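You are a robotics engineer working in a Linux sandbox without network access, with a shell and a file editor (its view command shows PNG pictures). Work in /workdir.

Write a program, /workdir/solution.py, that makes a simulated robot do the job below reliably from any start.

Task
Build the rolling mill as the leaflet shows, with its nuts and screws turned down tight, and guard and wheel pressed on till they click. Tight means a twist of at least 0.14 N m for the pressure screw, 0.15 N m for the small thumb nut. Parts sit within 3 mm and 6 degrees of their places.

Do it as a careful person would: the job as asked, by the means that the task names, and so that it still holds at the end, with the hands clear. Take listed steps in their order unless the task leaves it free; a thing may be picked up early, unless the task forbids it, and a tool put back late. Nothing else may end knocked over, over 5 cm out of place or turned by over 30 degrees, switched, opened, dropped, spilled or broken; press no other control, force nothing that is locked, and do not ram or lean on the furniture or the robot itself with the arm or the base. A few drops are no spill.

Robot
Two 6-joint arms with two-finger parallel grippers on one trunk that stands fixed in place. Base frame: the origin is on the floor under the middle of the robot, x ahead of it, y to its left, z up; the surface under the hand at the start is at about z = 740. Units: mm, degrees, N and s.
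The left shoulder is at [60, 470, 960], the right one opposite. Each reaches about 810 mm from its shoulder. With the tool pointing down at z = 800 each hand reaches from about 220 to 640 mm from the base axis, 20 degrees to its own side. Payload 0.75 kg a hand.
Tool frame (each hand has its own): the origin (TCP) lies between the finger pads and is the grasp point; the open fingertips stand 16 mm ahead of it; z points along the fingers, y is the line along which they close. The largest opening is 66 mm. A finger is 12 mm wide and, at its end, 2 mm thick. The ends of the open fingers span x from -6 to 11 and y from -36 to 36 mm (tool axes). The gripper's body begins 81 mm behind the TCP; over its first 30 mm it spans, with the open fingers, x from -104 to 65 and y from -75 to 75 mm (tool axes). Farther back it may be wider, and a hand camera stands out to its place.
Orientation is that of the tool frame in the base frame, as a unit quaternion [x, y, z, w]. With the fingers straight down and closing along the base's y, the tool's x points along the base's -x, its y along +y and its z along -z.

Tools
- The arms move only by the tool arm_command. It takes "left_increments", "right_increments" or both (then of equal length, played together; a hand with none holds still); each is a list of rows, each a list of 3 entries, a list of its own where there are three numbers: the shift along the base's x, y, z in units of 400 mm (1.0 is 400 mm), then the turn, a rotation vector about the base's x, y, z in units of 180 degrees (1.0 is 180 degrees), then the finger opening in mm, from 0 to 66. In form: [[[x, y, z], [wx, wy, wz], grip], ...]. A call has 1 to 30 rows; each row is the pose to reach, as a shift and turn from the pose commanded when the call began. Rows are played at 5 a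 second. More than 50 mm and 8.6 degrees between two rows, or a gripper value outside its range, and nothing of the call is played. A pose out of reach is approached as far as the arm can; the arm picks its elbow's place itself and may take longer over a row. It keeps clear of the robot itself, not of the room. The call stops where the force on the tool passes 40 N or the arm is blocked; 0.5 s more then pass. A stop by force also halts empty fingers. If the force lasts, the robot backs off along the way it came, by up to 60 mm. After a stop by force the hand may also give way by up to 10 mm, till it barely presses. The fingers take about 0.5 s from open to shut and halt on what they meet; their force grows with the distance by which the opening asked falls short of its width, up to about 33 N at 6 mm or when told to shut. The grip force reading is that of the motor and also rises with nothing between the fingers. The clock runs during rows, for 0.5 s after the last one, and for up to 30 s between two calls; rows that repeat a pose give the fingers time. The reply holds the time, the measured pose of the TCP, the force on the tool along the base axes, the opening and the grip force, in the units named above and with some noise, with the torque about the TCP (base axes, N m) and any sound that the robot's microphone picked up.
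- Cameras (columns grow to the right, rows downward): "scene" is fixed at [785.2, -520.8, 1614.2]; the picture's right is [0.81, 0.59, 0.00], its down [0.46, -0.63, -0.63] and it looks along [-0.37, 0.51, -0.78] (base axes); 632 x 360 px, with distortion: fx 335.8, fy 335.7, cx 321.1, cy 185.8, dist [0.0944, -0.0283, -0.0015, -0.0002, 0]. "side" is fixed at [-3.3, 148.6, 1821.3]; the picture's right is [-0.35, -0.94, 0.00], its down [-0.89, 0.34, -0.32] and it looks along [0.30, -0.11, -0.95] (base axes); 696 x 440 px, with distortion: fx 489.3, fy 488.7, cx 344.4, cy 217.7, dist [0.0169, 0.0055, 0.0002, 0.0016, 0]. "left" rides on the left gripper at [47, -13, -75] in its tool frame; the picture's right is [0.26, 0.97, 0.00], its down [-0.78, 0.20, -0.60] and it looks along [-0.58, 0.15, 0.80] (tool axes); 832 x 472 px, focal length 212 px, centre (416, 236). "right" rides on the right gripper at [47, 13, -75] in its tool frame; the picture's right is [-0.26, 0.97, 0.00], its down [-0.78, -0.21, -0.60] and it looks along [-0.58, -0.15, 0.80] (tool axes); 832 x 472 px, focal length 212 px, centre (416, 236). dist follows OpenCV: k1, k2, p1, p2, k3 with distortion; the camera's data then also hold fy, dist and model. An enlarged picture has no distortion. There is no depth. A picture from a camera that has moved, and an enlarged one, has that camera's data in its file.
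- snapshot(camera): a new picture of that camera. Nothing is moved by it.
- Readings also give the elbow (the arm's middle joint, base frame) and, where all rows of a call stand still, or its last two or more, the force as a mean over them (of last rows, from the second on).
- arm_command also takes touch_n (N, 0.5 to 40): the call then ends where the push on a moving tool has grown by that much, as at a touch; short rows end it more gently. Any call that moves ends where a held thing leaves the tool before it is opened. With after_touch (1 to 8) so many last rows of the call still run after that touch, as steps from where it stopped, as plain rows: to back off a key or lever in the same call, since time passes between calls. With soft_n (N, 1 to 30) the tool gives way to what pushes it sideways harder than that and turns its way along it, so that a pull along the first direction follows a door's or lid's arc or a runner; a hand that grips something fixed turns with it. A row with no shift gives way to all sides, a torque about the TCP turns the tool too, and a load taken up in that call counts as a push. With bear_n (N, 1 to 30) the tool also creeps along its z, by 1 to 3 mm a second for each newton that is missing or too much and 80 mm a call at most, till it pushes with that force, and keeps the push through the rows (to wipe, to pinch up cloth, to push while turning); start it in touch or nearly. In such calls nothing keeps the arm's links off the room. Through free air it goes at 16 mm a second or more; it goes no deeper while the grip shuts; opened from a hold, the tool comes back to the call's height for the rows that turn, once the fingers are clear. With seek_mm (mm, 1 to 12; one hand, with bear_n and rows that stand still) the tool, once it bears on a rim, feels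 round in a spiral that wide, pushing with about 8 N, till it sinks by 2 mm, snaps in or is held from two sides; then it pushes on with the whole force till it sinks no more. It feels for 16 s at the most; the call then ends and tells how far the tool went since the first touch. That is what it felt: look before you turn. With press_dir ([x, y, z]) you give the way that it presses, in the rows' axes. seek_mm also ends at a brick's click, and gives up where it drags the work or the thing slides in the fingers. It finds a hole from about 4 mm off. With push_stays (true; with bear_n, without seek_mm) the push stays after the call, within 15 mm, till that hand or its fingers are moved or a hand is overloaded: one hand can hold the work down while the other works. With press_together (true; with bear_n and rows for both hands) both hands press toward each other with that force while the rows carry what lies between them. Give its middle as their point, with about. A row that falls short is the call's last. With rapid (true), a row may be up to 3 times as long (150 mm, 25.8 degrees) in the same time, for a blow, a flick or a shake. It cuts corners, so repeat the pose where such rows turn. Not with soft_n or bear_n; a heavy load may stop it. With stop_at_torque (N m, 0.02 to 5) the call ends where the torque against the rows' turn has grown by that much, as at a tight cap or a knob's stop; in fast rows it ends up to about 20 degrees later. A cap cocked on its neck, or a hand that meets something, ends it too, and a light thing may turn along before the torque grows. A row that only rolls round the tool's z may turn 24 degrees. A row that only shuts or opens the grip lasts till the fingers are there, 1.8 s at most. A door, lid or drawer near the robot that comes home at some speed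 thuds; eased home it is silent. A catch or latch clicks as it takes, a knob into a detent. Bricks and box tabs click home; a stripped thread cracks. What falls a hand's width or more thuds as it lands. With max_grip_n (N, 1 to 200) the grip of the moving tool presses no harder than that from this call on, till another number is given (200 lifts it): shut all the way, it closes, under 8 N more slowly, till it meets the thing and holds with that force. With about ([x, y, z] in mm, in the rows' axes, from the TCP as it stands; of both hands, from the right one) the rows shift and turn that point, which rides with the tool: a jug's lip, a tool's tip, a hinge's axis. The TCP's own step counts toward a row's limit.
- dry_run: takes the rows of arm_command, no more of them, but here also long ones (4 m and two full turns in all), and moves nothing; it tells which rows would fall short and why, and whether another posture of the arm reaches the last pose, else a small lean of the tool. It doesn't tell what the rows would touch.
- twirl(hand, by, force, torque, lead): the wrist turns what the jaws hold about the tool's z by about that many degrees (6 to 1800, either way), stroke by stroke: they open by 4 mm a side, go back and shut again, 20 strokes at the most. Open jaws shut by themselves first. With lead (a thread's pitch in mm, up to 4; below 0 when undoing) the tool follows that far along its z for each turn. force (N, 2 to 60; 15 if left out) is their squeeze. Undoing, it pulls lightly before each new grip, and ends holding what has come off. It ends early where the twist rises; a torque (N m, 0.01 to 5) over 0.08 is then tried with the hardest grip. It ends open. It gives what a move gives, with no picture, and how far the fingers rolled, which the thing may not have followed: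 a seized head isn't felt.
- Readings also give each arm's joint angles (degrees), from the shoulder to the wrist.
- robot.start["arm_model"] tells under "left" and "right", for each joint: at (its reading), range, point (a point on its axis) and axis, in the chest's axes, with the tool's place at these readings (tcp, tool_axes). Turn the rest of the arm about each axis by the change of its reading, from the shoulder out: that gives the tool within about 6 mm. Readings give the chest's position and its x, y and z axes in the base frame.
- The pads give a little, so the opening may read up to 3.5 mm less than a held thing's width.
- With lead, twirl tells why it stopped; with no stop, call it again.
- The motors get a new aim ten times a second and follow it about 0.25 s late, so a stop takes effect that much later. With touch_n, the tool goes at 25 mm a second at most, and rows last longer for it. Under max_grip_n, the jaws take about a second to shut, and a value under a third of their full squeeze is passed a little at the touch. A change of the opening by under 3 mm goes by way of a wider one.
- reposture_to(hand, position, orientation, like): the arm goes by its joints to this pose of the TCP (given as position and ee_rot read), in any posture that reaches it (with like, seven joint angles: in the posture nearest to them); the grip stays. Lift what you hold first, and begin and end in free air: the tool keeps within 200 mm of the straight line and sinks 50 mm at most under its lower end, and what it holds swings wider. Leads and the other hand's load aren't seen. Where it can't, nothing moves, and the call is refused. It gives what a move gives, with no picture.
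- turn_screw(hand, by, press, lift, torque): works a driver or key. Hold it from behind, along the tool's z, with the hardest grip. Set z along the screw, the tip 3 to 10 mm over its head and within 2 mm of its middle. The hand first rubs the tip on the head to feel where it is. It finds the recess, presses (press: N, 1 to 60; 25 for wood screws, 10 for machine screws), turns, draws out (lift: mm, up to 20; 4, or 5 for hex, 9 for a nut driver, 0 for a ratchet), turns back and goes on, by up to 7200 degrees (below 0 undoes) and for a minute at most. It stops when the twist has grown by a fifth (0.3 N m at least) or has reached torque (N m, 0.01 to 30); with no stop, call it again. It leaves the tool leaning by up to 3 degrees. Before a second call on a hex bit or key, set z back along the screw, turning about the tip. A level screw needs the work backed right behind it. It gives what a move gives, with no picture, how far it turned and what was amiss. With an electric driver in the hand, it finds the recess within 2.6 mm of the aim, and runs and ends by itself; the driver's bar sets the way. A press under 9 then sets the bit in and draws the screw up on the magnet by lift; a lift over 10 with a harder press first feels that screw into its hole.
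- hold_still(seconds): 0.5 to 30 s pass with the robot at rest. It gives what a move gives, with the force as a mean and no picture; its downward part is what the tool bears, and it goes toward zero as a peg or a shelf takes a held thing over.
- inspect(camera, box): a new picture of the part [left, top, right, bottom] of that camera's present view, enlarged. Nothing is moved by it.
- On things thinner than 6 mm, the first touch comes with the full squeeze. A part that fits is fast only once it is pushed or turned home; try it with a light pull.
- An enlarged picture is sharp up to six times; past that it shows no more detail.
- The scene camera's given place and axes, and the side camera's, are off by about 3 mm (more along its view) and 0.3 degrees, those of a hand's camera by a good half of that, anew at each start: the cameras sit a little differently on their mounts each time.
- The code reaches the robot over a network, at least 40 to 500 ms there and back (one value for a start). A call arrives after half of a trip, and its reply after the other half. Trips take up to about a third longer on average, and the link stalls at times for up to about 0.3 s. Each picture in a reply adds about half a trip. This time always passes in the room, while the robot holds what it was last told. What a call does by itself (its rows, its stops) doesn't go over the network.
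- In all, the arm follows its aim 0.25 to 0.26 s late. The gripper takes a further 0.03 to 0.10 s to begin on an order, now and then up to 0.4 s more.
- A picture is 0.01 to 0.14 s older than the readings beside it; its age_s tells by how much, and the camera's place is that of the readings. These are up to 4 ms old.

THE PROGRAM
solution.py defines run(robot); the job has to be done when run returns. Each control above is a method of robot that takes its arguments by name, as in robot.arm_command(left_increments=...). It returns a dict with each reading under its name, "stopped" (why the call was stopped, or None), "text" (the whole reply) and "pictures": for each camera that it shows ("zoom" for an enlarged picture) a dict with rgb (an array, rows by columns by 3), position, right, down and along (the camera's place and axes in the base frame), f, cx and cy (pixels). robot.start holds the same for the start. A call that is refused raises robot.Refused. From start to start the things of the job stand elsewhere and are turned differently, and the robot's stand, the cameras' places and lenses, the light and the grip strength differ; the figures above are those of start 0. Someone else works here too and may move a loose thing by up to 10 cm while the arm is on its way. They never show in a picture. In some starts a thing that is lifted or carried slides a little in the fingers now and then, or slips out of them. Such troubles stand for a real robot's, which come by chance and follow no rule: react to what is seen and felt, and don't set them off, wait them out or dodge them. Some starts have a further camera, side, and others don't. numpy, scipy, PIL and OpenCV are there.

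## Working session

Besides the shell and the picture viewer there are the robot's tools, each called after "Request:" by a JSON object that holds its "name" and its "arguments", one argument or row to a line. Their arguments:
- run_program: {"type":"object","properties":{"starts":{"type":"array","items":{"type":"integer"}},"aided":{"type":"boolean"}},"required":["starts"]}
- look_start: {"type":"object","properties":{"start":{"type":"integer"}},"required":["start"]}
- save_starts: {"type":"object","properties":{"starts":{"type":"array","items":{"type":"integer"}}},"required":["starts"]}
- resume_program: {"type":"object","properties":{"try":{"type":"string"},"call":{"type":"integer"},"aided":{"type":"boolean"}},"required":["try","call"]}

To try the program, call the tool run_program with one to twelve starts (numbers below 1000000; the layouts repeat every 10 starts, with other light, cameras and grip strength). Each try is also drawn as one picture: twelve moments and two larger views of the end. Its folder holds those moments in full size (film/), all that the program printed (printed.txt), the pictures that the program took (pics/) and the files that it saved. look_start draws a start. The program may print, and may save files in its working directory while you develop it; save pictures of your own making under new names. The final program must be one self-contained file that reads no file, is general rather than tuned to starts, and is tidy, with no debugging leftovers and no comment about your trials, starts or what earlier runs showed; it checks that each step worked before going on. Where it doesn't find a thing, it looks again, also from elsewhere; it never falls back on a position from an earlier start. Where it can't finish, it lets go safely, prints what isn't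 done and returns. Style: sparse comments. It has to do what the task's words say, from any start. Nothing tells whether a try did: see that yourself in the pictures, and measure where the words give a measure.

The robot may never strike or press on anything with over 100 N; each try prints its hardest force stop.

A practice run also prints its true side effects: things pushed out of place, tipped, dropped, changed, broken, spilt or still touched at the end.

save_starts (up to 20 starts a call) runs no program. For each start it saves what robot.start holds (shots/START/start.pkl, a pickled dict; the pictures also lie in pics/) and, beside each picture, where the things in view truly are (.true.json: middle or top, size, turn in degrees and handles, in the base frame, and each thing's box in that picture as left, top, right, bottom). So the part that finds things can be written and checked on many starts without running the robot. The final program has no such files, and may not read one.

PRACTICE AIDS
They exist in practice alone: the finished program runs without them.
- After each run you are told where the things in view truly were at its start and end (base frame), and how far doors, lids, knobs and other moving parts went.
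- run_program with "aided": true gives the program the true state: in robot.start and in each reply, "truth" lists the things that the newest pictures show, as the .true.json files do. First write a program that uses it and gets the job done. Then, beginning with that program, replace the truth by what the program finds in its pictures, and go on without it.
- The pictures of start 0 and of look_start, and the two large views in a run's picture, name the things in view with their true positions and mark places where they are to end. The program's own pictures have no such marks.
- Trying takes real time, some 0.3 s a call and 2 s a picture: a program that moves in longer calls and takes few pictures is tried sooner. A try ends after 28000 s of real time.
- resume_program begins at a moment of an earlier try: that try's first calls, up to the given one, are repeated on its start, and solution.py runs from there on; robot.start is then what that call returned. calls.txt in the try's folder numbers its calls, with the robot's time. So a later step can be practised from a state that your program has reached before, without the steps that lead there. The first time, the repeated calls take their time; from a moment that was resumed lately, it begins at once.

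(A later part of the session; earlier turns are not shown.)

```bash
cd /workdir; python3 build.py final; cat build.py; grep -n "DEV\|log(\|show(\|trace(\|pickle\|open(" solution.py; n=$(grep -n "^# -* kinds of parts" solution.py | cut -d: -f1); sed -n "1,${n}p" solution.py | sed -n '1,265p'
```

```text
2620 lines
"""build.py [main.py] -> solution.py with dev logging; build.py final -> tidy file"""
import sys,glob,re
final=sys.argv[1:]==['final']; fs=sorted(glob.glob('/workdir/src/[0-9]*.py'))
if not final: fs=fs[:1]+['/workdir/src/dev.py']+fs[1:]+sys.argv[1:]
t=''.join(open(f).read() for f in fs)
if final: t=''.join(l for l in t.splitlines(True) if not l.rstrip().endswith('# DEV'))
t=re.sub(r'\n{4,}','\n\n\n',t).rstrip()+'\n'
compile(t,'s','exec'); open('/workdir/solution.py','w').write(t); open('/workdir/tools/S.py','w').write(t); print(len(t.splitlines()),'lines')
736:    red, green, blue = np.moveaxis(np.log(cv2.GaussianBlur(view.rgb.astype('f4'), (0, 0), blur) + 6), -1, 0)
1729:    red, green, blue = np.moveaxis(np.log(cv2.GaussianBlur(view.rgb, (0, 0), 1.0) + 6.0), -1, 0)
"""Builds the rolling mill with two arms and their hand cameras (mm, degrees, N)."""
import collections
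import contextlib
import copy
import functools
import itertools
import operator
import re

import cv2
import numpy as np
from scipy import ndimage
from scipy.optimize import least_squares
from scipy.spatial import ConvexHull, Delaunay, KDTree
from scipy.spatial.transform import Rotation

TABLE = 740.0
X, Y, Z = np.eye(3)
SIGNS = (1, -1)
norm, first = np.linalg.norm, operator.itemgetter(0)


class Trouble(Exception):
    """A step did not work out."""


# ---------------------------------------------------------------- poses

def turn(axis, degrees):
    """Rotation about an axis as a 4x4 pose; a stack of them for an array of angles."""
    angles = np.radians(np.asarray(degrees, float))[..., None, None]
    k = np.zeros((4, 4))
    k[:3, :3] = np.cross(np.eye(3), unit(axis))
    return np.eye(4) + np.sin(angles) * k + (1 - np.cos(angles)) * (k @ k)


def shift(*offset):
    offset = np.asarray(offset[0] if len(offset) == 1 else offset, float)
    T = np.tile(np.eye(4), offset.shape[:-1] + (1, 1))
    T[..., :3, 3] = offset
    return T


def placed(T, position):
    T = np.array(T)
    T[..., :3, 3] = position
    return T


def inv(T):
    return np.linalg.inv(T)


def unit(v):
    v = np.asarray(v, float)
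    return v / (norm(v, axis=-1, keepdims=True) + 1e-12)


def apply(T, points):
    moved = np.asarray(points, float) @ np.swapaxes(T[..., :3, :3], -1, -2)
    return moved + (T[..., None, :3, 3] if np.ndim(points) > 1 else T[..., :3, 3])


def angle(a, b):
    return np.degrees(np.arccos(np.clip((unit(a) * unit(b)).sum(-1), -1, 1)))


def swing(a, b):
    """The shortest rotation that takes direction a to b."""
    axis = np.cross(a, b)
    if norm(axis) < 1e-9:
        axis = np.cross(a, X if abs(unit(a)[0]) < 0.9 else Y)
    return turn(axis, angle(a, b))


def alike(A, B):
    """Whether two attitudes differ by less than about 22 degrees."""
    return (A[..., :3, :3] * B[..., :3, :3]).sum((-1, -2)) > 2.85


def heading(T):
    return np.degrees(np.arctan2(T[1, 0], T[0, 0]))


def nudged(T, step, pivot=(0, 0, 0)):
    """T turned by step[:3] about its own point pivot and shifted by step[3:], in outer axes."""
    centre = apply(T, pivot)
    return shift(centre + step[3:]) @ turn(step[:3], norm(step[:3])) @ shift(-centre) @ T


def step_between(A, B, pivot=(0, 0, 0)):
    rotation = Rotation.from_matrix((B @ inv(A))[..., :3, :3]).as_rotvec(degrees=True)
    return np.concatenate([rotation, apply(B, pivot) - apply(A, pivot)], -1)


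def blend(A, B, count):
    step = step_between(A, B)
    return np.array([nudged(A, step * k / count) for k in range(1, count + 1)])


DOWN = turn(Y, 180)


# ---------------------------------------------------------------- shapes

def span(size):
    return sorted(size) if np.ndim(size) else (-size, size)


def circle(centre, axis, radius, count=24, arc=(0, 360)):
    angles = np.radians(np.linspace(*arc, count + 1))[:, None]
    u = np.roll(axis, 1)
    return np.asarray(centre) + radius * (np.cos(angles) * u + np.sin(angles) * np.cross(axis, u))


class Shape:
    """Convex solids, and the edges of them that a picture can show."""

    def __init__(self):
        self.solids, self.creases, self.lines, self.rods = [], [], [], []

    def block(self, x, y, z, inset=0.0, edges=True):
        (x0, x1), (y0, y1), (z0, z1) = span(x), span(y), span(z)
        low, high = (np.array([(x0 + i, y0 + i, h), (x1 - i, y0 + i, h),
                               (x1 - i, y1 - i, h), (x0 + i, y1 - i, h)])
                     for i, h in ((0, z0), (inset, z1)))
        self.solids.append(np.r_[low, high])
        if edges:
            for k in range(4):
                self.creases += [(low[k - 1], low[k]), (high[k - 1], high[k]), (low[k], high[k])]

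    def line(self, points):
        self.lines += zip(points[:-1], points[1:])

    def ring(self, centre, axis, radius, **options):
        self.line(circle(centre, axis, radius, **options))

    def rod(self, axis, ends, radius, at=(0, 0, 0), rims=(True, True)):
        a, b = (np.asarray(at) + axis * end for end in ends)
        self.solids.append(np.r_[circle(a, axis, radius, 16)[1:], circle(b, axis, radius, 16)[1:]])
        self.rods.append((a, b, radius))
        for centre in itertools.compress((a, b), rims):
            self.ring(centre, axis, radius)

    def finish(self, spacing=1.0):
        self.spacing = spacing
        self.corners = np.concatenate(self.solids)
        self.centre = (self.corners.min(0) + self.corners.max(0)) / 2
        self.radius = norm(self.corners - self.centre, axis=1).max()
        faces = [np.unique(ConvexHull(s).equations.round(5), axis=0) for s in self.solids]
        self.faces = np.concatenate(faces).astype('f4')
        self.starts = np.cumsum([0] + [len(f) for f in faces[:-1]])
        points, along = self.sample(self.creases)
        across = unit(np.cross(along, (0.31, 0.53, 0.79)))
        round_it = np.arange(12)[:, None, None] * np.pi / 6
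        probes = points + 0.2 * (np.cos(round_it) * across + np.sin(round_it) * np.cross(along, across))
        real = (self.distance(probes) < 0).sum(0) % 6 != 0
        more_points, more_along = self.sample(self.lines)
        self.points, self.along = np.r_[points[real], more_points], np.r_[along[real], more_along]
        return self

    def body(self):
        """Points spread through the solids."""
        points = np.random.default_rng(0).uniform(self.corners.min(0), self.corners.max(0), (3000, 3))
        return points[self.distance(points) < 0][:200]

    def sample(self, segments):
        a, b = np.reshape(segments, (-1, 2, 3)).transpose(1, 0, 2)
        counts = np.maximum(1, np.round(norm(b - a, axis=1) / self.spacing)).astype(int)
        which = np.repeat(np.arange(len(a)), counts)
        share = (np.arange(len(which)) - (np.cumsum(counts) - counts)[which] + 0.5) / counts[which]
        return a[which] + (b - a)[which] * share[:, None], unit(b - a)[which]

    def heights(self, points):
        return np.asarray(points, 'f4') @ self.faces[:, :3].T + self.faces[:, 3]

    def distance(self, points):
        return np.maximum.reduceat(self.heights(points), self.starts, -1).min(-1)

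    def hides(self, points, eye):
        start, end = self.heights(eye) + 0.1, self.heights(points) + 0.1
        with np.errstate(all='ignore'):
            cross = start / (start - end)
        enter = np.where(start > 0, np.where(end > 0, 2, cross), 0)
        leave = np.where((start <= 0) & (end > 0), cross, 1)
        return (np.maximum.reduceat(enter, self.starts, 1)
                < np.minimum.reduceat(leave, self.starts, 1)).any(1)

    def outline(self, eye):
        """The edge points seen from eye, and the directions of their edges."""
        flanks = []
        for a, b, radius in self.rods:
            axis = unit(b - a)
            out = eye - a - axis * ((eye - a) @ axis)
            near = radius / max(norm(out), radius)
            middle = radius * near * unit(out)
            side = radius * np.sqrt(1 - near ** 2) * np.cross(axis, unit(out))
            flanks += [(a + middle + s * side, b + middle + s * side) for s in SIGNS]
        points, along = self.sample(flanks)
        points, along = np.r_[self.points, points], np.r_[self.along, along]
        seen = ~self.hides(points, eye)
        return points[seen], along[seen]


def frame_shape():
    """x runs along the rollers toward the wheel; the origin is on the table between the cheeks."""
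    s = Shape()
    s.block((-85.3, 61.3), 73.3, (0, 16), edges=False)
    for side, z in itertools.product(SIGNS, (4.7, 13.3)):
        s.rod(X, (-85.3, 61.3), 2.7, (0, side * 72.8, z), rims=())
        s.rod(Y, (-73.3, 73.3), 2.7, (side * 72.8 - 12, 0, z), rims=())
    for a in SIGNS:
        cheek = (a * 37.6, a * 53.4)
        s.block(cheek, 16, (16, 44))
        for b in SIGNS:
            s.block(cheek, (b * 16, b * 46), (16, 112.1))
            s.block(cheek, (b * 16, b * 46), (112.1, 114), inset=1.85)
            s.rod(Z, (114, 140), 3, (a * 45.5, b * 34, 0), rims=())
            s.block(13.8, (a * 58 + b * 7.5, a * 58 + b * 13.8), (16, 36))
            s.block((b * 7.5, b * 13.8), (a * 50.5, a * 65.5), (16, 36))
    s.block((-77.4, -63.5), 19.1, (16, 26))
    return s.finish(2.0)


def bearing_shape(height, grooves):
    s = Shape()
    for a in SIGNS:
        s.block(12.5, (a * 7.4, a * 15.5), (0, height))
        s.block(12.5, (a * 5.5, a * 7.4), (2.5 * (0 in grooves), height - 2.5), edges=False)
        for b in SIGNS:
            s.block((b * 8.6, b * 12.5), (a * 15.5, a * 21), (0, height))
        for z in grooves:
            s.ring((a * 12.5, 0, z), X, 7.4, count=10, arc=(180, 360) if z else (0, 180))
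        if 0 not in grooves:
            s.line(np.array([(a * 12.5, -7.4, 0), (a * 12.5, 7.4, 0)]))
    s.block(12.5, 7.4, (7.3 * (0 in grooves), height - 7.3), edges=False)
    return s.finish(0.8)


def roller_shape(end, stub=False):
    s = Shape()
    s.rod(X, (-29.5, 29.5), 16)
    s.rod(X, (-31, 31), 14.5)
    s.rod(X, (-61.3, -31), 7, rims=(False, True))
    s.rod(X, (31, end), 7)
    s.rod(X, (-73.1, -61.3), 17.3)
    if stub:
        s.rod(X, (end, 88), 5)
    return s.finish(1.5)


def feed_shape():
    s = Shape()
    s.block(6.95, 6.95, (0, 55.3))
    s.block(21.9, 40, (55.3, 60))
    for a in SIGNS:
        s.block((a * 19.3, a * 21.9), 40, (60, 65.8))
    return s.finish(1.2)


def guard_shape():
    s = Shape()
    s.block((-10.2, -7.2), 21.6, (0, 98))
    s.block(10.2, 24.5, (98, 101))
```

```bash
cd /workdir; grep -v "# DEV" src/20_vision.py src/25_finding.py -h
```

```text
# ---------------------------------------------------------------- pictures

class View:
    """One picture of a hand camera, or a scaled part of it."""

    def __init__(self, picture, arm):
        self.rgb, self.f = picture['rgb'], picture['f']
        self.centre = np.array([picture['cx'], picture['cy']]) - 0.5
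        self.arm, self.fingers = arm, finger_shape(round(arm.gap))
        self.joints = arm.ik(camera_pose(picture) @ inv(arm.given_mount))
        self.tool, self.pose = arm.true_poses(self.joints)
        self.levels, self.masks = {}, {}

    def local(self, points):
        return (points - self.pose[:3, 3]) @ self.pose[:3, :3]

    def project(self, points):
        local = self.local(points)
        return self.centre + self.f * local[..., :2] / np.maximum(local[..., 2:], 5)

    def scale(self, point):
        """Pixels per mm at that point."""
        return self.f / max(self.local(point)[2], 5)

    def ground(self, pixels, z):
        flat = (np.asarray(pixels, float) - self.centre) / self.f
        rays = flat @ self.pose[:3, :2].T + self.pose[:3, 2]
        return self.pose[:3, 3] + rays * (z - self.pose[2, 3]) / np.minimum(rays[..., 2:], -1e-3)

    def within(self, pixels, border=3):
        return ((pixels > border) & (pixels < np.array(self.rgb.shape[1::-1]) - border - 1)).all(-1)

    def sees(self, points, others=()):
        seen = self.within(self.project(points)) & (self.local(points)[:, 2] > 25)
        eye = self.pose[:3, 3]
        rays = unit(points - eye)
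        for shape, T in [(self.fingers, self.tool), *others]:
            middle = apply(T, shape.centre) - eye
            near = seen & (norm(np.cross(rays, middle), axis=-1) < shape.radius)
            if near.any():
                seen[near] = ~shape.hides(apply(inv(T), points[near]), apply(inv(T), eye))
        return seen

    def edges(self, shape, T, others=()):
        """Visible edge points, their pixels and normals, and the share of edges not hidden."""
        points, along = shape.outline(apply(inv(T), self.pose[:3, 3]))
        points, along = apply(T, points), along @ T[:3, :3].T
        seen = self.sees(points, others)
        points, along = points[seen], along[seen]
        pixels = self.project(points)
        normals = unit(self.project(points + 0.1 * along) - pixels)[:, ::-1] * (1, -1)
        return points, pixels, normals, seen.mean() if len(seen) else 0.0

    def silhouette(self, *things):
        canvas = np.zeros(self.rgb.shape[:2], 'u1')
        for shape, T in things:
            for solid in np.split(self.local(apply(T, shape.corners)), np.cumsum([len(s) for s in shape.solids[:-1]])):
                ahead, behind = solid[solid[:, 2] > 5], solid[solid[:, 2] <= 5, None]
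                if len(ahead) and len(behind):
                    cuts = ahead + (behind - ahead) * (ahead[:, 2:] - 5) / (ahead - behind)[..., 2:]
                    ahead = np.r_[ahead, cuts.reshape(-1, 3)]
                if len(ahead):
                    pixels = np.clip(self.centre + self.f * ahead[:, :2] / ahead[:, 2:], -1e4, 1e4)
                    cv2.fillConvexPoly(canvas, cv2.convexHull(np.round(pixels * 8).astype('i4')), 1, shift=3)
        return canvas

    def uncovered(self, things=(), margin=0):
        """Where neither the fingers nor those things are in the picture."""
        return grown(self.silhouette((self.fingers, self.tool), *things), margin) == 0

    def shade(self, colour):
        """Where the picture has that colour, taking copper and brass for one."""
        masks = self.masks = self.masks or colours(self)
        return masks['copper'] | masks['brass'] if colour in ('copper', 'brass') else masks[colour]

    def aimed(self, point, scale, size):
        """A small view from the same place straight at the point, and a warp of pictures into it."""
        view = copy.copy(self)
        local = self.local(point)
        view.pose, view.f = self.pose @ swing(Z, local), scale * norm(local)
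        view.centre, view.rgb = np.full(2, size // 2), np.zeros((size, size, 3), 'u1')
        rays = np.dstack([*(np.mgrid[:size, :size][::-1] - size // 2), np.full((size, size), view.f)])
        source = self.project(apply(view.pose, rays)).astype('f4')
        blur = 0.3 + 0.4 * self.scale(point) / scale
        return view, lambda image: cv2.remap(cv2.GaussianBlur(image.astype('f4'), (0, 0), blur),
                                             source, None, cv2.INTER_LINEAR)

    def level(self, k):
        """The picture halved k times, and the contrast that its grain alone gives."""
        if k not in self.levels:
            if k:
                image = cv2.pyrDown(self.level(k - 1)[0])
            else:
                image = cv2.GaussianBlur(16 * np.sqrt(self.rgb.astype('f4') + 5), (0, 0), 0.8)
            grain = np.median(norm(image[::3, 2::3] - image[::3, :-2:3], axis=2))
            self.levels[k] = image, 1.5 * grain + 3
        return self.levels[k]

    def steps(self, pixels, normals, reach):
        """Offsets and weights of the strongest contrasts within reach along each normal."""
        k = int(np.clip(np.ceil(np.log2(reach / 10)), 0, 4))
        image, grain = self.level(k)
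        count = max(3, int(np.ceil(reach / 2 ** k)))
        line = pixels[:, None] / 2 ** k + np.arange(-count - 2, count + 3)[:, None] * normals[:, None]
        profile = 0
        for aside in (-1.5, 0, 1.5):
            grid = (line + aside * (normals[:, None, ::-1] * (1, -1))).astype('f4')
            profile = profile + cv2.remap(image, grid, None, cv2.INTER_LINEAR,
                                          borderMode=cv2.BORDER_REPLICATE) / 3
        contrast = norm(profile[:, 2:] - profile[:, :-2], axis=2)
        a, b, c = contrast[:, :-2], contrast[:, 1:-1], contrast[:, 2:]
        peaks = np.where((b > a) & (b >= c), b, 0)
        best = np.argsort(-peaks, 1)[:, :3]
        a, b, c, peaks = (np.take_along_axis(v, best, 1) for v in (a, b, c, peaks))
        offsets = best - count + np.clip(0.5 * (a - c) / (a - 2 * b + c - 1e-6), -0.5, 0.5)
        return offsets * 2 ** k, peaks ** 2 / (peaks ** 2 + grain ** 2)


def camera_pose(picture):
    T = shift(picture['position'])
    axes = np.transpose([picture['right'], picture['down'], picture['along']])
    T[:3, :3] = Rotation.from_matrix(axes).as_matrix()
    return T


ON_TABLE = np.diag([4, 4, 0, 0, 0, 0.1])


class Fit:
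    """A pose drawn to the edges in some views; the prior is a weight matrix on the step from it."""

    def __init__(self, shape, start, views, reach=3.0, others=(), prior=None):
        self.pose, self.score, self.seen, self.evidence = start, 0.0, 0.0, 0.0
        self.weight = np.zeros((6, 6))
        prior = np.zeros((6, 6)) if prior is None else prior
        damping = np.diag([(shape.radius / 57) ** 2] * 3 + [1] * 3) * 0.02
        for reach in [*np.geomspace(max(reach, 1.0), 1.0, 2 + int(np.log2(max(reach, 1)))), 0.8]:
            rows = [self.measure(shape, view, reach, others) for view in views]
            rows = [row for row in rows if row]
            if not rows:
                self.score = 0.0
                return
            slopes, offsets, strength, finest, seen = (np.concatenate(v) for v in zip(*rows))
            step, home = np.zeros(6), step_between(self.pose, start, shape.centre)
            for width in np.geomspace(reach / 2, reach / 5, 6):
                width = np.maximum(width, finest)[:, None]
                errors = (offsets - (slopes @ step)[:, None]) / width
                weights = strength * np.exp(-errors ** 2 / 2)
                weights /= (weights.sum(1, keepdims=True) + 0.2) * 12 * width ** 2
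                self.weight = slopes.T @ (slopes * weights.sum(1, keepdims=True))
                step = np.linalg.solve(self.weight + prior + damping,
                                       slopes.T @ (weights * offsets).sum(1) + prior @ home)
            self.pose = nudged(self.pose, step, shape.centre)
        support = (strength * np.exp(-errors ** 2 / 6)).max(1)
        self.score, self.seen, self.evidence = support.mean(), seen.mean(), (support - 0.4).sum() * shape.spacing

    def measure(self, shape, view, reach, others):
        points, pixels, normals, seen = view.edges(shape, self.pose, others)
        if len(points) < 15:
            return None
        middle = apply(self.pose, shape.centre)
        scale, local = view.scale(middle), view.local(points)
        offsets, strength = view.steps(pixels, normals, reach * scale)
        depth = local[:, 2:]
        push = np.c_[normals, -(normals * local[:, :2] / depth).sum(1)] @ view.pose[:3, :3].T
        slopes = np.c_[np.radians(np.cross(points - middle, push)), push]
        return slopes, offsets * depth / view.f, strength, np.full(len(points), 0.7 / scale), [seen]


def search(shape, view, mask, blob, attitudes, others=(), keep=3, floor=TABLE):
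    """Fits of a shape to a blob of a mask, from those attitudes that cover and match it best."""
    seed = view.ground(np.argwhere(blob).mean(0)[::-1], floor + shape.centre[2])
    small, warp = view.aimed(seed, 28 / shape.radius, 130)
    votes = warp(view.uncovered(others) * np.where(mask, 0.4 + 0.6 * grown(blob, 2), -1))
    slants, nudges = slant_maps(warp(view.level(0)[0])), np.mgrid[-3:4, -3:4].reshape(2, -1).T

    def slid(T, pixels):
        middle = apply(T, shape.centre)
        return shift(small.ground(small.project(middle) + pixels, middle[2]) - middle) @ T

    def cover(T):
        stamp = small.silhouette((shape, T))
        x, y, w, h = cv2.boundingRect(stamp)
        if not w * h:
            return 0.0, T
        covers = cv2.matchTemplate(votes, stamp[y:y + h, x:x + w].astype('f4'), cv2.TM_CCORR)
        _, best, _, at = cv2.minMaxLoc(covers)
        return best, slid(T, np.subtract(at, (x, y)))

    def match(covered, T):
        _, pixels, normals, _ = small.edges(shape, T, others)
        if len(pixels) < 15:
            return 0.0, T
        at = np.clip(np.round(pixels).astype(int) + nudges[:, None], 0, 129)
        slant = np.round(np.arctan2(normals[:, 1], normals[:, 0]) * 8 / np.pi).astype(int) % 8
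        matches = slants[slant, at[..., 1], at[..., 0]].mean(1)
        return matches.max() * covered, slid(T, nudges[matches.argmax()])

    def ranked(entries):
        return [T for _, T in sorted(entries, key=lambda entry: -entry[0])]

    poses = [resting(shape, attitude, seed, floor) for attitude in attitudes]
    poses = ranked(cover(slid(T, small.centre - small.project(apply(T, shape.centre)))) for T in poses)
    poses = ranked(match(*cover(T)) for T in poses[:14 * keep])
    return [Fit(shape, T, [view], shape.radius / 9, others) for T in poses[:keep]]


def resting(shape, attitude, spot, floor=TABLE):
    about = attitude @ shift(-shape.centre)
    return shift(spot[0], spot[1], floor - apply(about, shape.corners)[:, 2].min()) @ about


def slant_maps(image):
    """For eight edge slants, how much each pixel lies on such an edge."""
    gx, gy = cv2.Sobel(image, -1, 1, 0) / 4, cv2.Sobel(image, -1, 0, 1) / 4
    maps = []
    for a in np.arange(8) * np.pi / 8:
        across = norm(gx * np.cos(a) + gy * np.sin(a), axis=2)
        contrast = np.maximum(across - norm(gy * np.cos(a) - gx * np.sin(a), axis=2), 0)
        maps.append(cv2.GaussianBlur((contrast / (contrast + 12)).astype('f4'), (0, 0), 0.7))
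    return np.array(maps)


def blobs(mask, least):
    count, labels, stats, _ = cv2.connectedComponentsWithStats(mask.astype('u1'))
    order = sorted(range(1, count), key=lambda k: -stats[k, cv2.CC_STAT_AREA])
    return [labels == k for k in order if stats[k, cv2.CC_STAT_AREA] >= least]



# Log red over green and log green over blue, taken from the table's.
HUES = {'table': [(0, 0), (-0.03, 0.02)],
        'wood': [(0.3, 0.18), (0.34, 0.26), (0.39, 0.38), (0.45, 0.5), (0.2, 0.12), (0.22, 0.04)],
        'copper': [(0.47, 0.32), (0.56, 0.38), (0.66, 0.5), (0.8, 0.72)],
        'brass': [(0.11, 0.3), (0.22, 0.45), (0.33, 0.62), (0.45, 0.85), (0.4, 1.3)],
        'red': [(0.6, 0.08), (0.8, 0.15), (1.2, 0.3)],
        'grey': [(0.08, -0.15), (0.12, -0.09)],
        'blue': [(-0.08, -0.3), (-0.25, -0.6)]}


def hue_table():
    cells = np.dstack(np.mgrid[-128:128, -128:128]) / 80
    return np.argmin([norm(cells[:, :, None] - hues, axis=3).min(2) for hues in HUES.values()], 0)


HUE_TABLE = hue_table()


def hues(view, blur):
    red, green, blue = np.moveaxis(np.log(cv2.GaussianBlur(view.rgb.astype('f4'), (0, 0), blur) + 6), -1, 0)
    return np.dstack([red - green, green - blue])


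def colours(view):
    """A mask for each of the colours of HUES."""
    cells = (hues(view, 0.7 + view.f / 1500) - view.arm.table_hue) * 80 + 128.5
    labels = HUE_TABLE[tuple(np.moveaxis(np.clip(cells, 0, 255).astype(int), -1, 0))]
    masks = {name: (labels == k).astype('u1') for k, name in enumerate(HUES)}
    light = cv2.GaussianBlur(view.rgb[..., 1], (0, 0), 1)
    usual = np.median(np.append(light[labels < 2], 100))
    masks['dark'] = masks['grey'] & (light < 0.85 * usual)
    return masks


def grown(mask, pixels):
    """Dilated by so many pixels, or eroded for a number below 0."""
    disc = cv2.getStructuringElement(cv2.MORPH_ELLIPSE, (2 * int(abs(pixels) + 0.5) + 1,) * 2)
    return (cv2.dilate if pixels > 0 else cv2.erode)(mask.astype('u1'), disc)


# ---------------------------------------------------------------- telling parts apart

class Part:
    """pose is in the base frame while the part lies loose; seat, on the frame, once it is fitted.

    lead is the evidence that it lies this way round rather than as its lookalike.
    """

    def __init__(self, kind, pose, quality, view, lead=0.0):
        self.kind, self.pose, self.quality, self.lead = kind, pose, quality, lead
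        self.seat, self.examined, self.way_out = None, False, 40 * Z
        ray = self.middle - view.pose[:3, 3]
        self.spread = (0.014 * norm(ray)) ** 2 * np.eye(3) + 0.04 ** 2 * np.outer(ray, ray)

    @property
    def thing(self):
        return self.kind.shape, self.pose

    @property
    def middle(self):
        return apply(self.pose, self.kind.shape.centre)

    def correct(self, offset, spread):
        gain = self.spread @ np.linalg.inv(self.spread + spread)
        self.pose, self.spread = shift(gain @ offset) @ self.pose, self.spread - gain @ self.spread

    def ground(self):
        """Draws the estimate along its line of sight to about the table's height."""
        if self.kind not in (LONG, SHORT):
            lowest = apply(self.pose, self.kind.shape.corners)[:, 2].min()
            self.correct(Z * (TABLE + 6 - lowest), np.diag([1e6, 1e6, 36]))

    def belief(self, pose):
        """What speaks for that pose being the right way round, or against it."""
        if self.kind not in LOOKALIKES:
            return 0.0
        axis = LOOKALIKES[self.kind][1]
        along = self.pose[:3, axis] @ pose[:3, axis]
        return min(self.lead, 60) * np.sign(along) * (abs(along) > 0.7)

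    def same_as(self, other):
        gap = other.middle - self.middle
        spread = self.spread + other.spread + (self.kind.shape.radius / 8) ** 2 * np.eye(3)
        return self.kind.colour == other.kind.colour and gap @ np.linalg.solve(spread, gap) < 11


def righted(kind, fit, view, others, belief=0.0):
    """The fit or that of its lookalike, whichever has more to show for itself, and by how much."""
    if kind not in LOOKALIKES:
        return fit, np.inf
    rival = Fit(kind.shape, fit.pose @ LOOKALIKES[kind][0], [view], 2, others)
    lead = fit.evidence - rival.evidence + belief
    return fit if lead >= 0 else rival, abs(lead)


def likeness(kind, fit, view, mask, others, in_sight=0.85):
    """0 to 1: the edges match, the colour fills the outline, and it stops there."""
    if not fit.score or apply(fit.pose, kind.shape.corners)[:, 2].min() < TABLE - 14:
        return 0.0
    scale = view.scale(apply(fit.pose, kind.shape.centre))
    body = view.silhouette((kind.shape, fit.pose))
    free = view.uncovered(others)
    inside = (body > 0) & free
    around = (grown(body, 3.5 * scale) > grown(body, scale)) & free
    if not inside.any() or not around.any():
        return 0.0
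    return fit.score * np.sqrt(mask[inside].mean()) * (1 - mask[around].mean()) * min(fit.seen / in_sight, 1)


def presence(kind, fit, views, others):
    """Like likeness, for a part among other things: the edges match, and what shows of it has its colour."""
    points, shades = apply(fit.pose, kind.shape.body), []
    for view in views:
        columns, rows = np.round(view.project(points[view.sees(points, others)])).astype(int).T
        shades += list(view.shade(kind.colour)[rows, columns])
    return fit.score * np.sqrt(np.mean(shades or 0)) * min(4 * len(shades) / len(points) / len(views), 1)


def hunt(kind, views, others, place):
    """The presence and best fit of a part, in any attitude, where several views of a place agree on its colour."""
    shape, cells = kind.shape, place + np.moveaxis(np.mgrid[-130:131:4, -130:131:4, 2:180:4], 0, -1)
    points, votes, chance = cells.reshape(-1, 3), 0, np.random.default_rng(0)
    like = [k.shape for k in KINDS if k.colour == kind.colour or {k.colour, kind.colour} == {'brass', 'copper'}]
    kin = [thing for thing in others if thing[0] in like]
    for view in views:
        chart = np.where(view.shade(kind.colour), 1, np.where(view.uncovered(others), -1, -0.3))
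        pixels = view.project(points).reshape(len(cells), -1, 2).astype('f4')
        votes += cv2.remap((chart * view.uncovered(kin, 1)).astype('f4'), pixels, None, cv2.INTER_LINEAR).ravel()
    for other, T in others:
        near = (votes > 0) & (norm(points - apply(T, other.centre), axis=1) < other.radius)
        for at in np.array_split(np.flatnonzero(near), 9):
            votes[at[other.distance(apply(inv(T), points[at])) < -1]] = -1
    votes = votes.reshape(cells.shape[:3]) / len(views)

    def support(poses):
        at = (apply(poses, shape.body) - cells[0, 0, 0]) / 4
        return ndimage.map_coordinates(votes, np.moveaxis(at, -1, 0), order=1, cval=-0.5).mean(-1)

    def scattered(poses, count, degrees, mm):
        moves = shift(chance.normal(0, mm, (count, len(poses), 3)))
        moves[..., :3, :3] = Rotation.from_rotvec(chance.normal(0, degrees, (count * len(poses), 3)), degrees=True) \
            .as_matrix().reshape(count, -1, 3, 3)
        return poses @ about(shape.centre, moves)

    heaps = ndimage.gaussian_filter(np.maximum(votes, 0) ** 2, 2)
    peaks = np.flatnonzero(heaps == ndimage.maximum_filter(heaps, 7))
    seeds = points[peaks[np.argsort(-heaps.ravel()[peaks])[:3]]]
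    poses = scattered(shift(seeds - shape.centre), 900, 200, shape.radius / 6).reshape(-1, 4, 4)
    poses = poses[np.argsort(-support(poses))[:60]]
    for spread in np.geomspace(1, 0.15, 8):
        tries = np.r_[[poses], scattered(poses, 24, 15 * spread, 5 * spread)]
        poses = tries[support(tries).argmax(0), np.arange(len(poses))]
    fits = []
    for T in poses[np.argsort(-support(poses))]:
        if len(fits) < 10 and not any(kind.same_pose(T, start) for start, _ in fits):
            fits.append((T, Fit(shape, T, views, 4, others)))
    return max(((presence(kind, fit, views, others), fit) for _, fit in fits), key=first)


def blob_area(view, blob):
    return blob.sum() / view.scale(view.ground(np.argwhere(blob).mean(0)[::-1], TABLE + 15)) ** 2


def part_sized(view, blob, masks):
    if not 90 < blob_area(view, blob) < 14000 or not grown(blob, -1).any():
        return False
    return (masks['table'] | masks['wood'])[grown(blob, 4) > grown(blob, 1)].mean() > 0.25


def recognise(view, mask, blob, kinds, others):
    """The kind, fit and likeness that account best for a blob: lying flat or, failing that, leaning."""
    kinds = [kind for kind in kinds if blob_area(view, blob) > 0.25 * kind.shape.radius ** 2]
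    found = []
    for leaning in (False, True):
        for kind in kinds:
            for fit in search(kind.shape, view, mask, blob, kind.attitudes(leaning), others, 3, TABLE + 5):
                share = view.silhouette((kind.shape, fit.pose))[blob].mean()
                found.append((likeness(kind, fit, view, mask, others), share ** 0.3, kind, fit))
        quality, _, kind, fit = max(found, key=lambda f: f[0] * f[1], default=(0, 0, None, None))
        if not 0.25 < quality < 0.58:
            break
    return (kind, fit, quality) if quality > 0.4 else None


def roller_kind(view, pose):
    """The two rollers differ only by the long one's end; None where that is out of sight."""
    points = apply(pose, grid((66, 84), 1, 1, 2))
    if view.sees(points).mean() < 0.6:
        return None
    columns, rows = np.round(view.project(points[view.sees(points)])).astype(int).T
    return LONG if colours(view)['grey'][rows, columns].mean() > 0.5 else SHORT


def carried_over(mask, view, zoom):
    """A mask of a whole view, as it lies in an enlarged part of it."""
    factor = zoom.f / view.f
    warp = np.c_[factor * np.eye(2), zoom.centre - factor * view.centre]
    return cv2.warpAffine(mask.astype('u1'), warp, zoom.rgb.shape[1::-1]) > 0
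```

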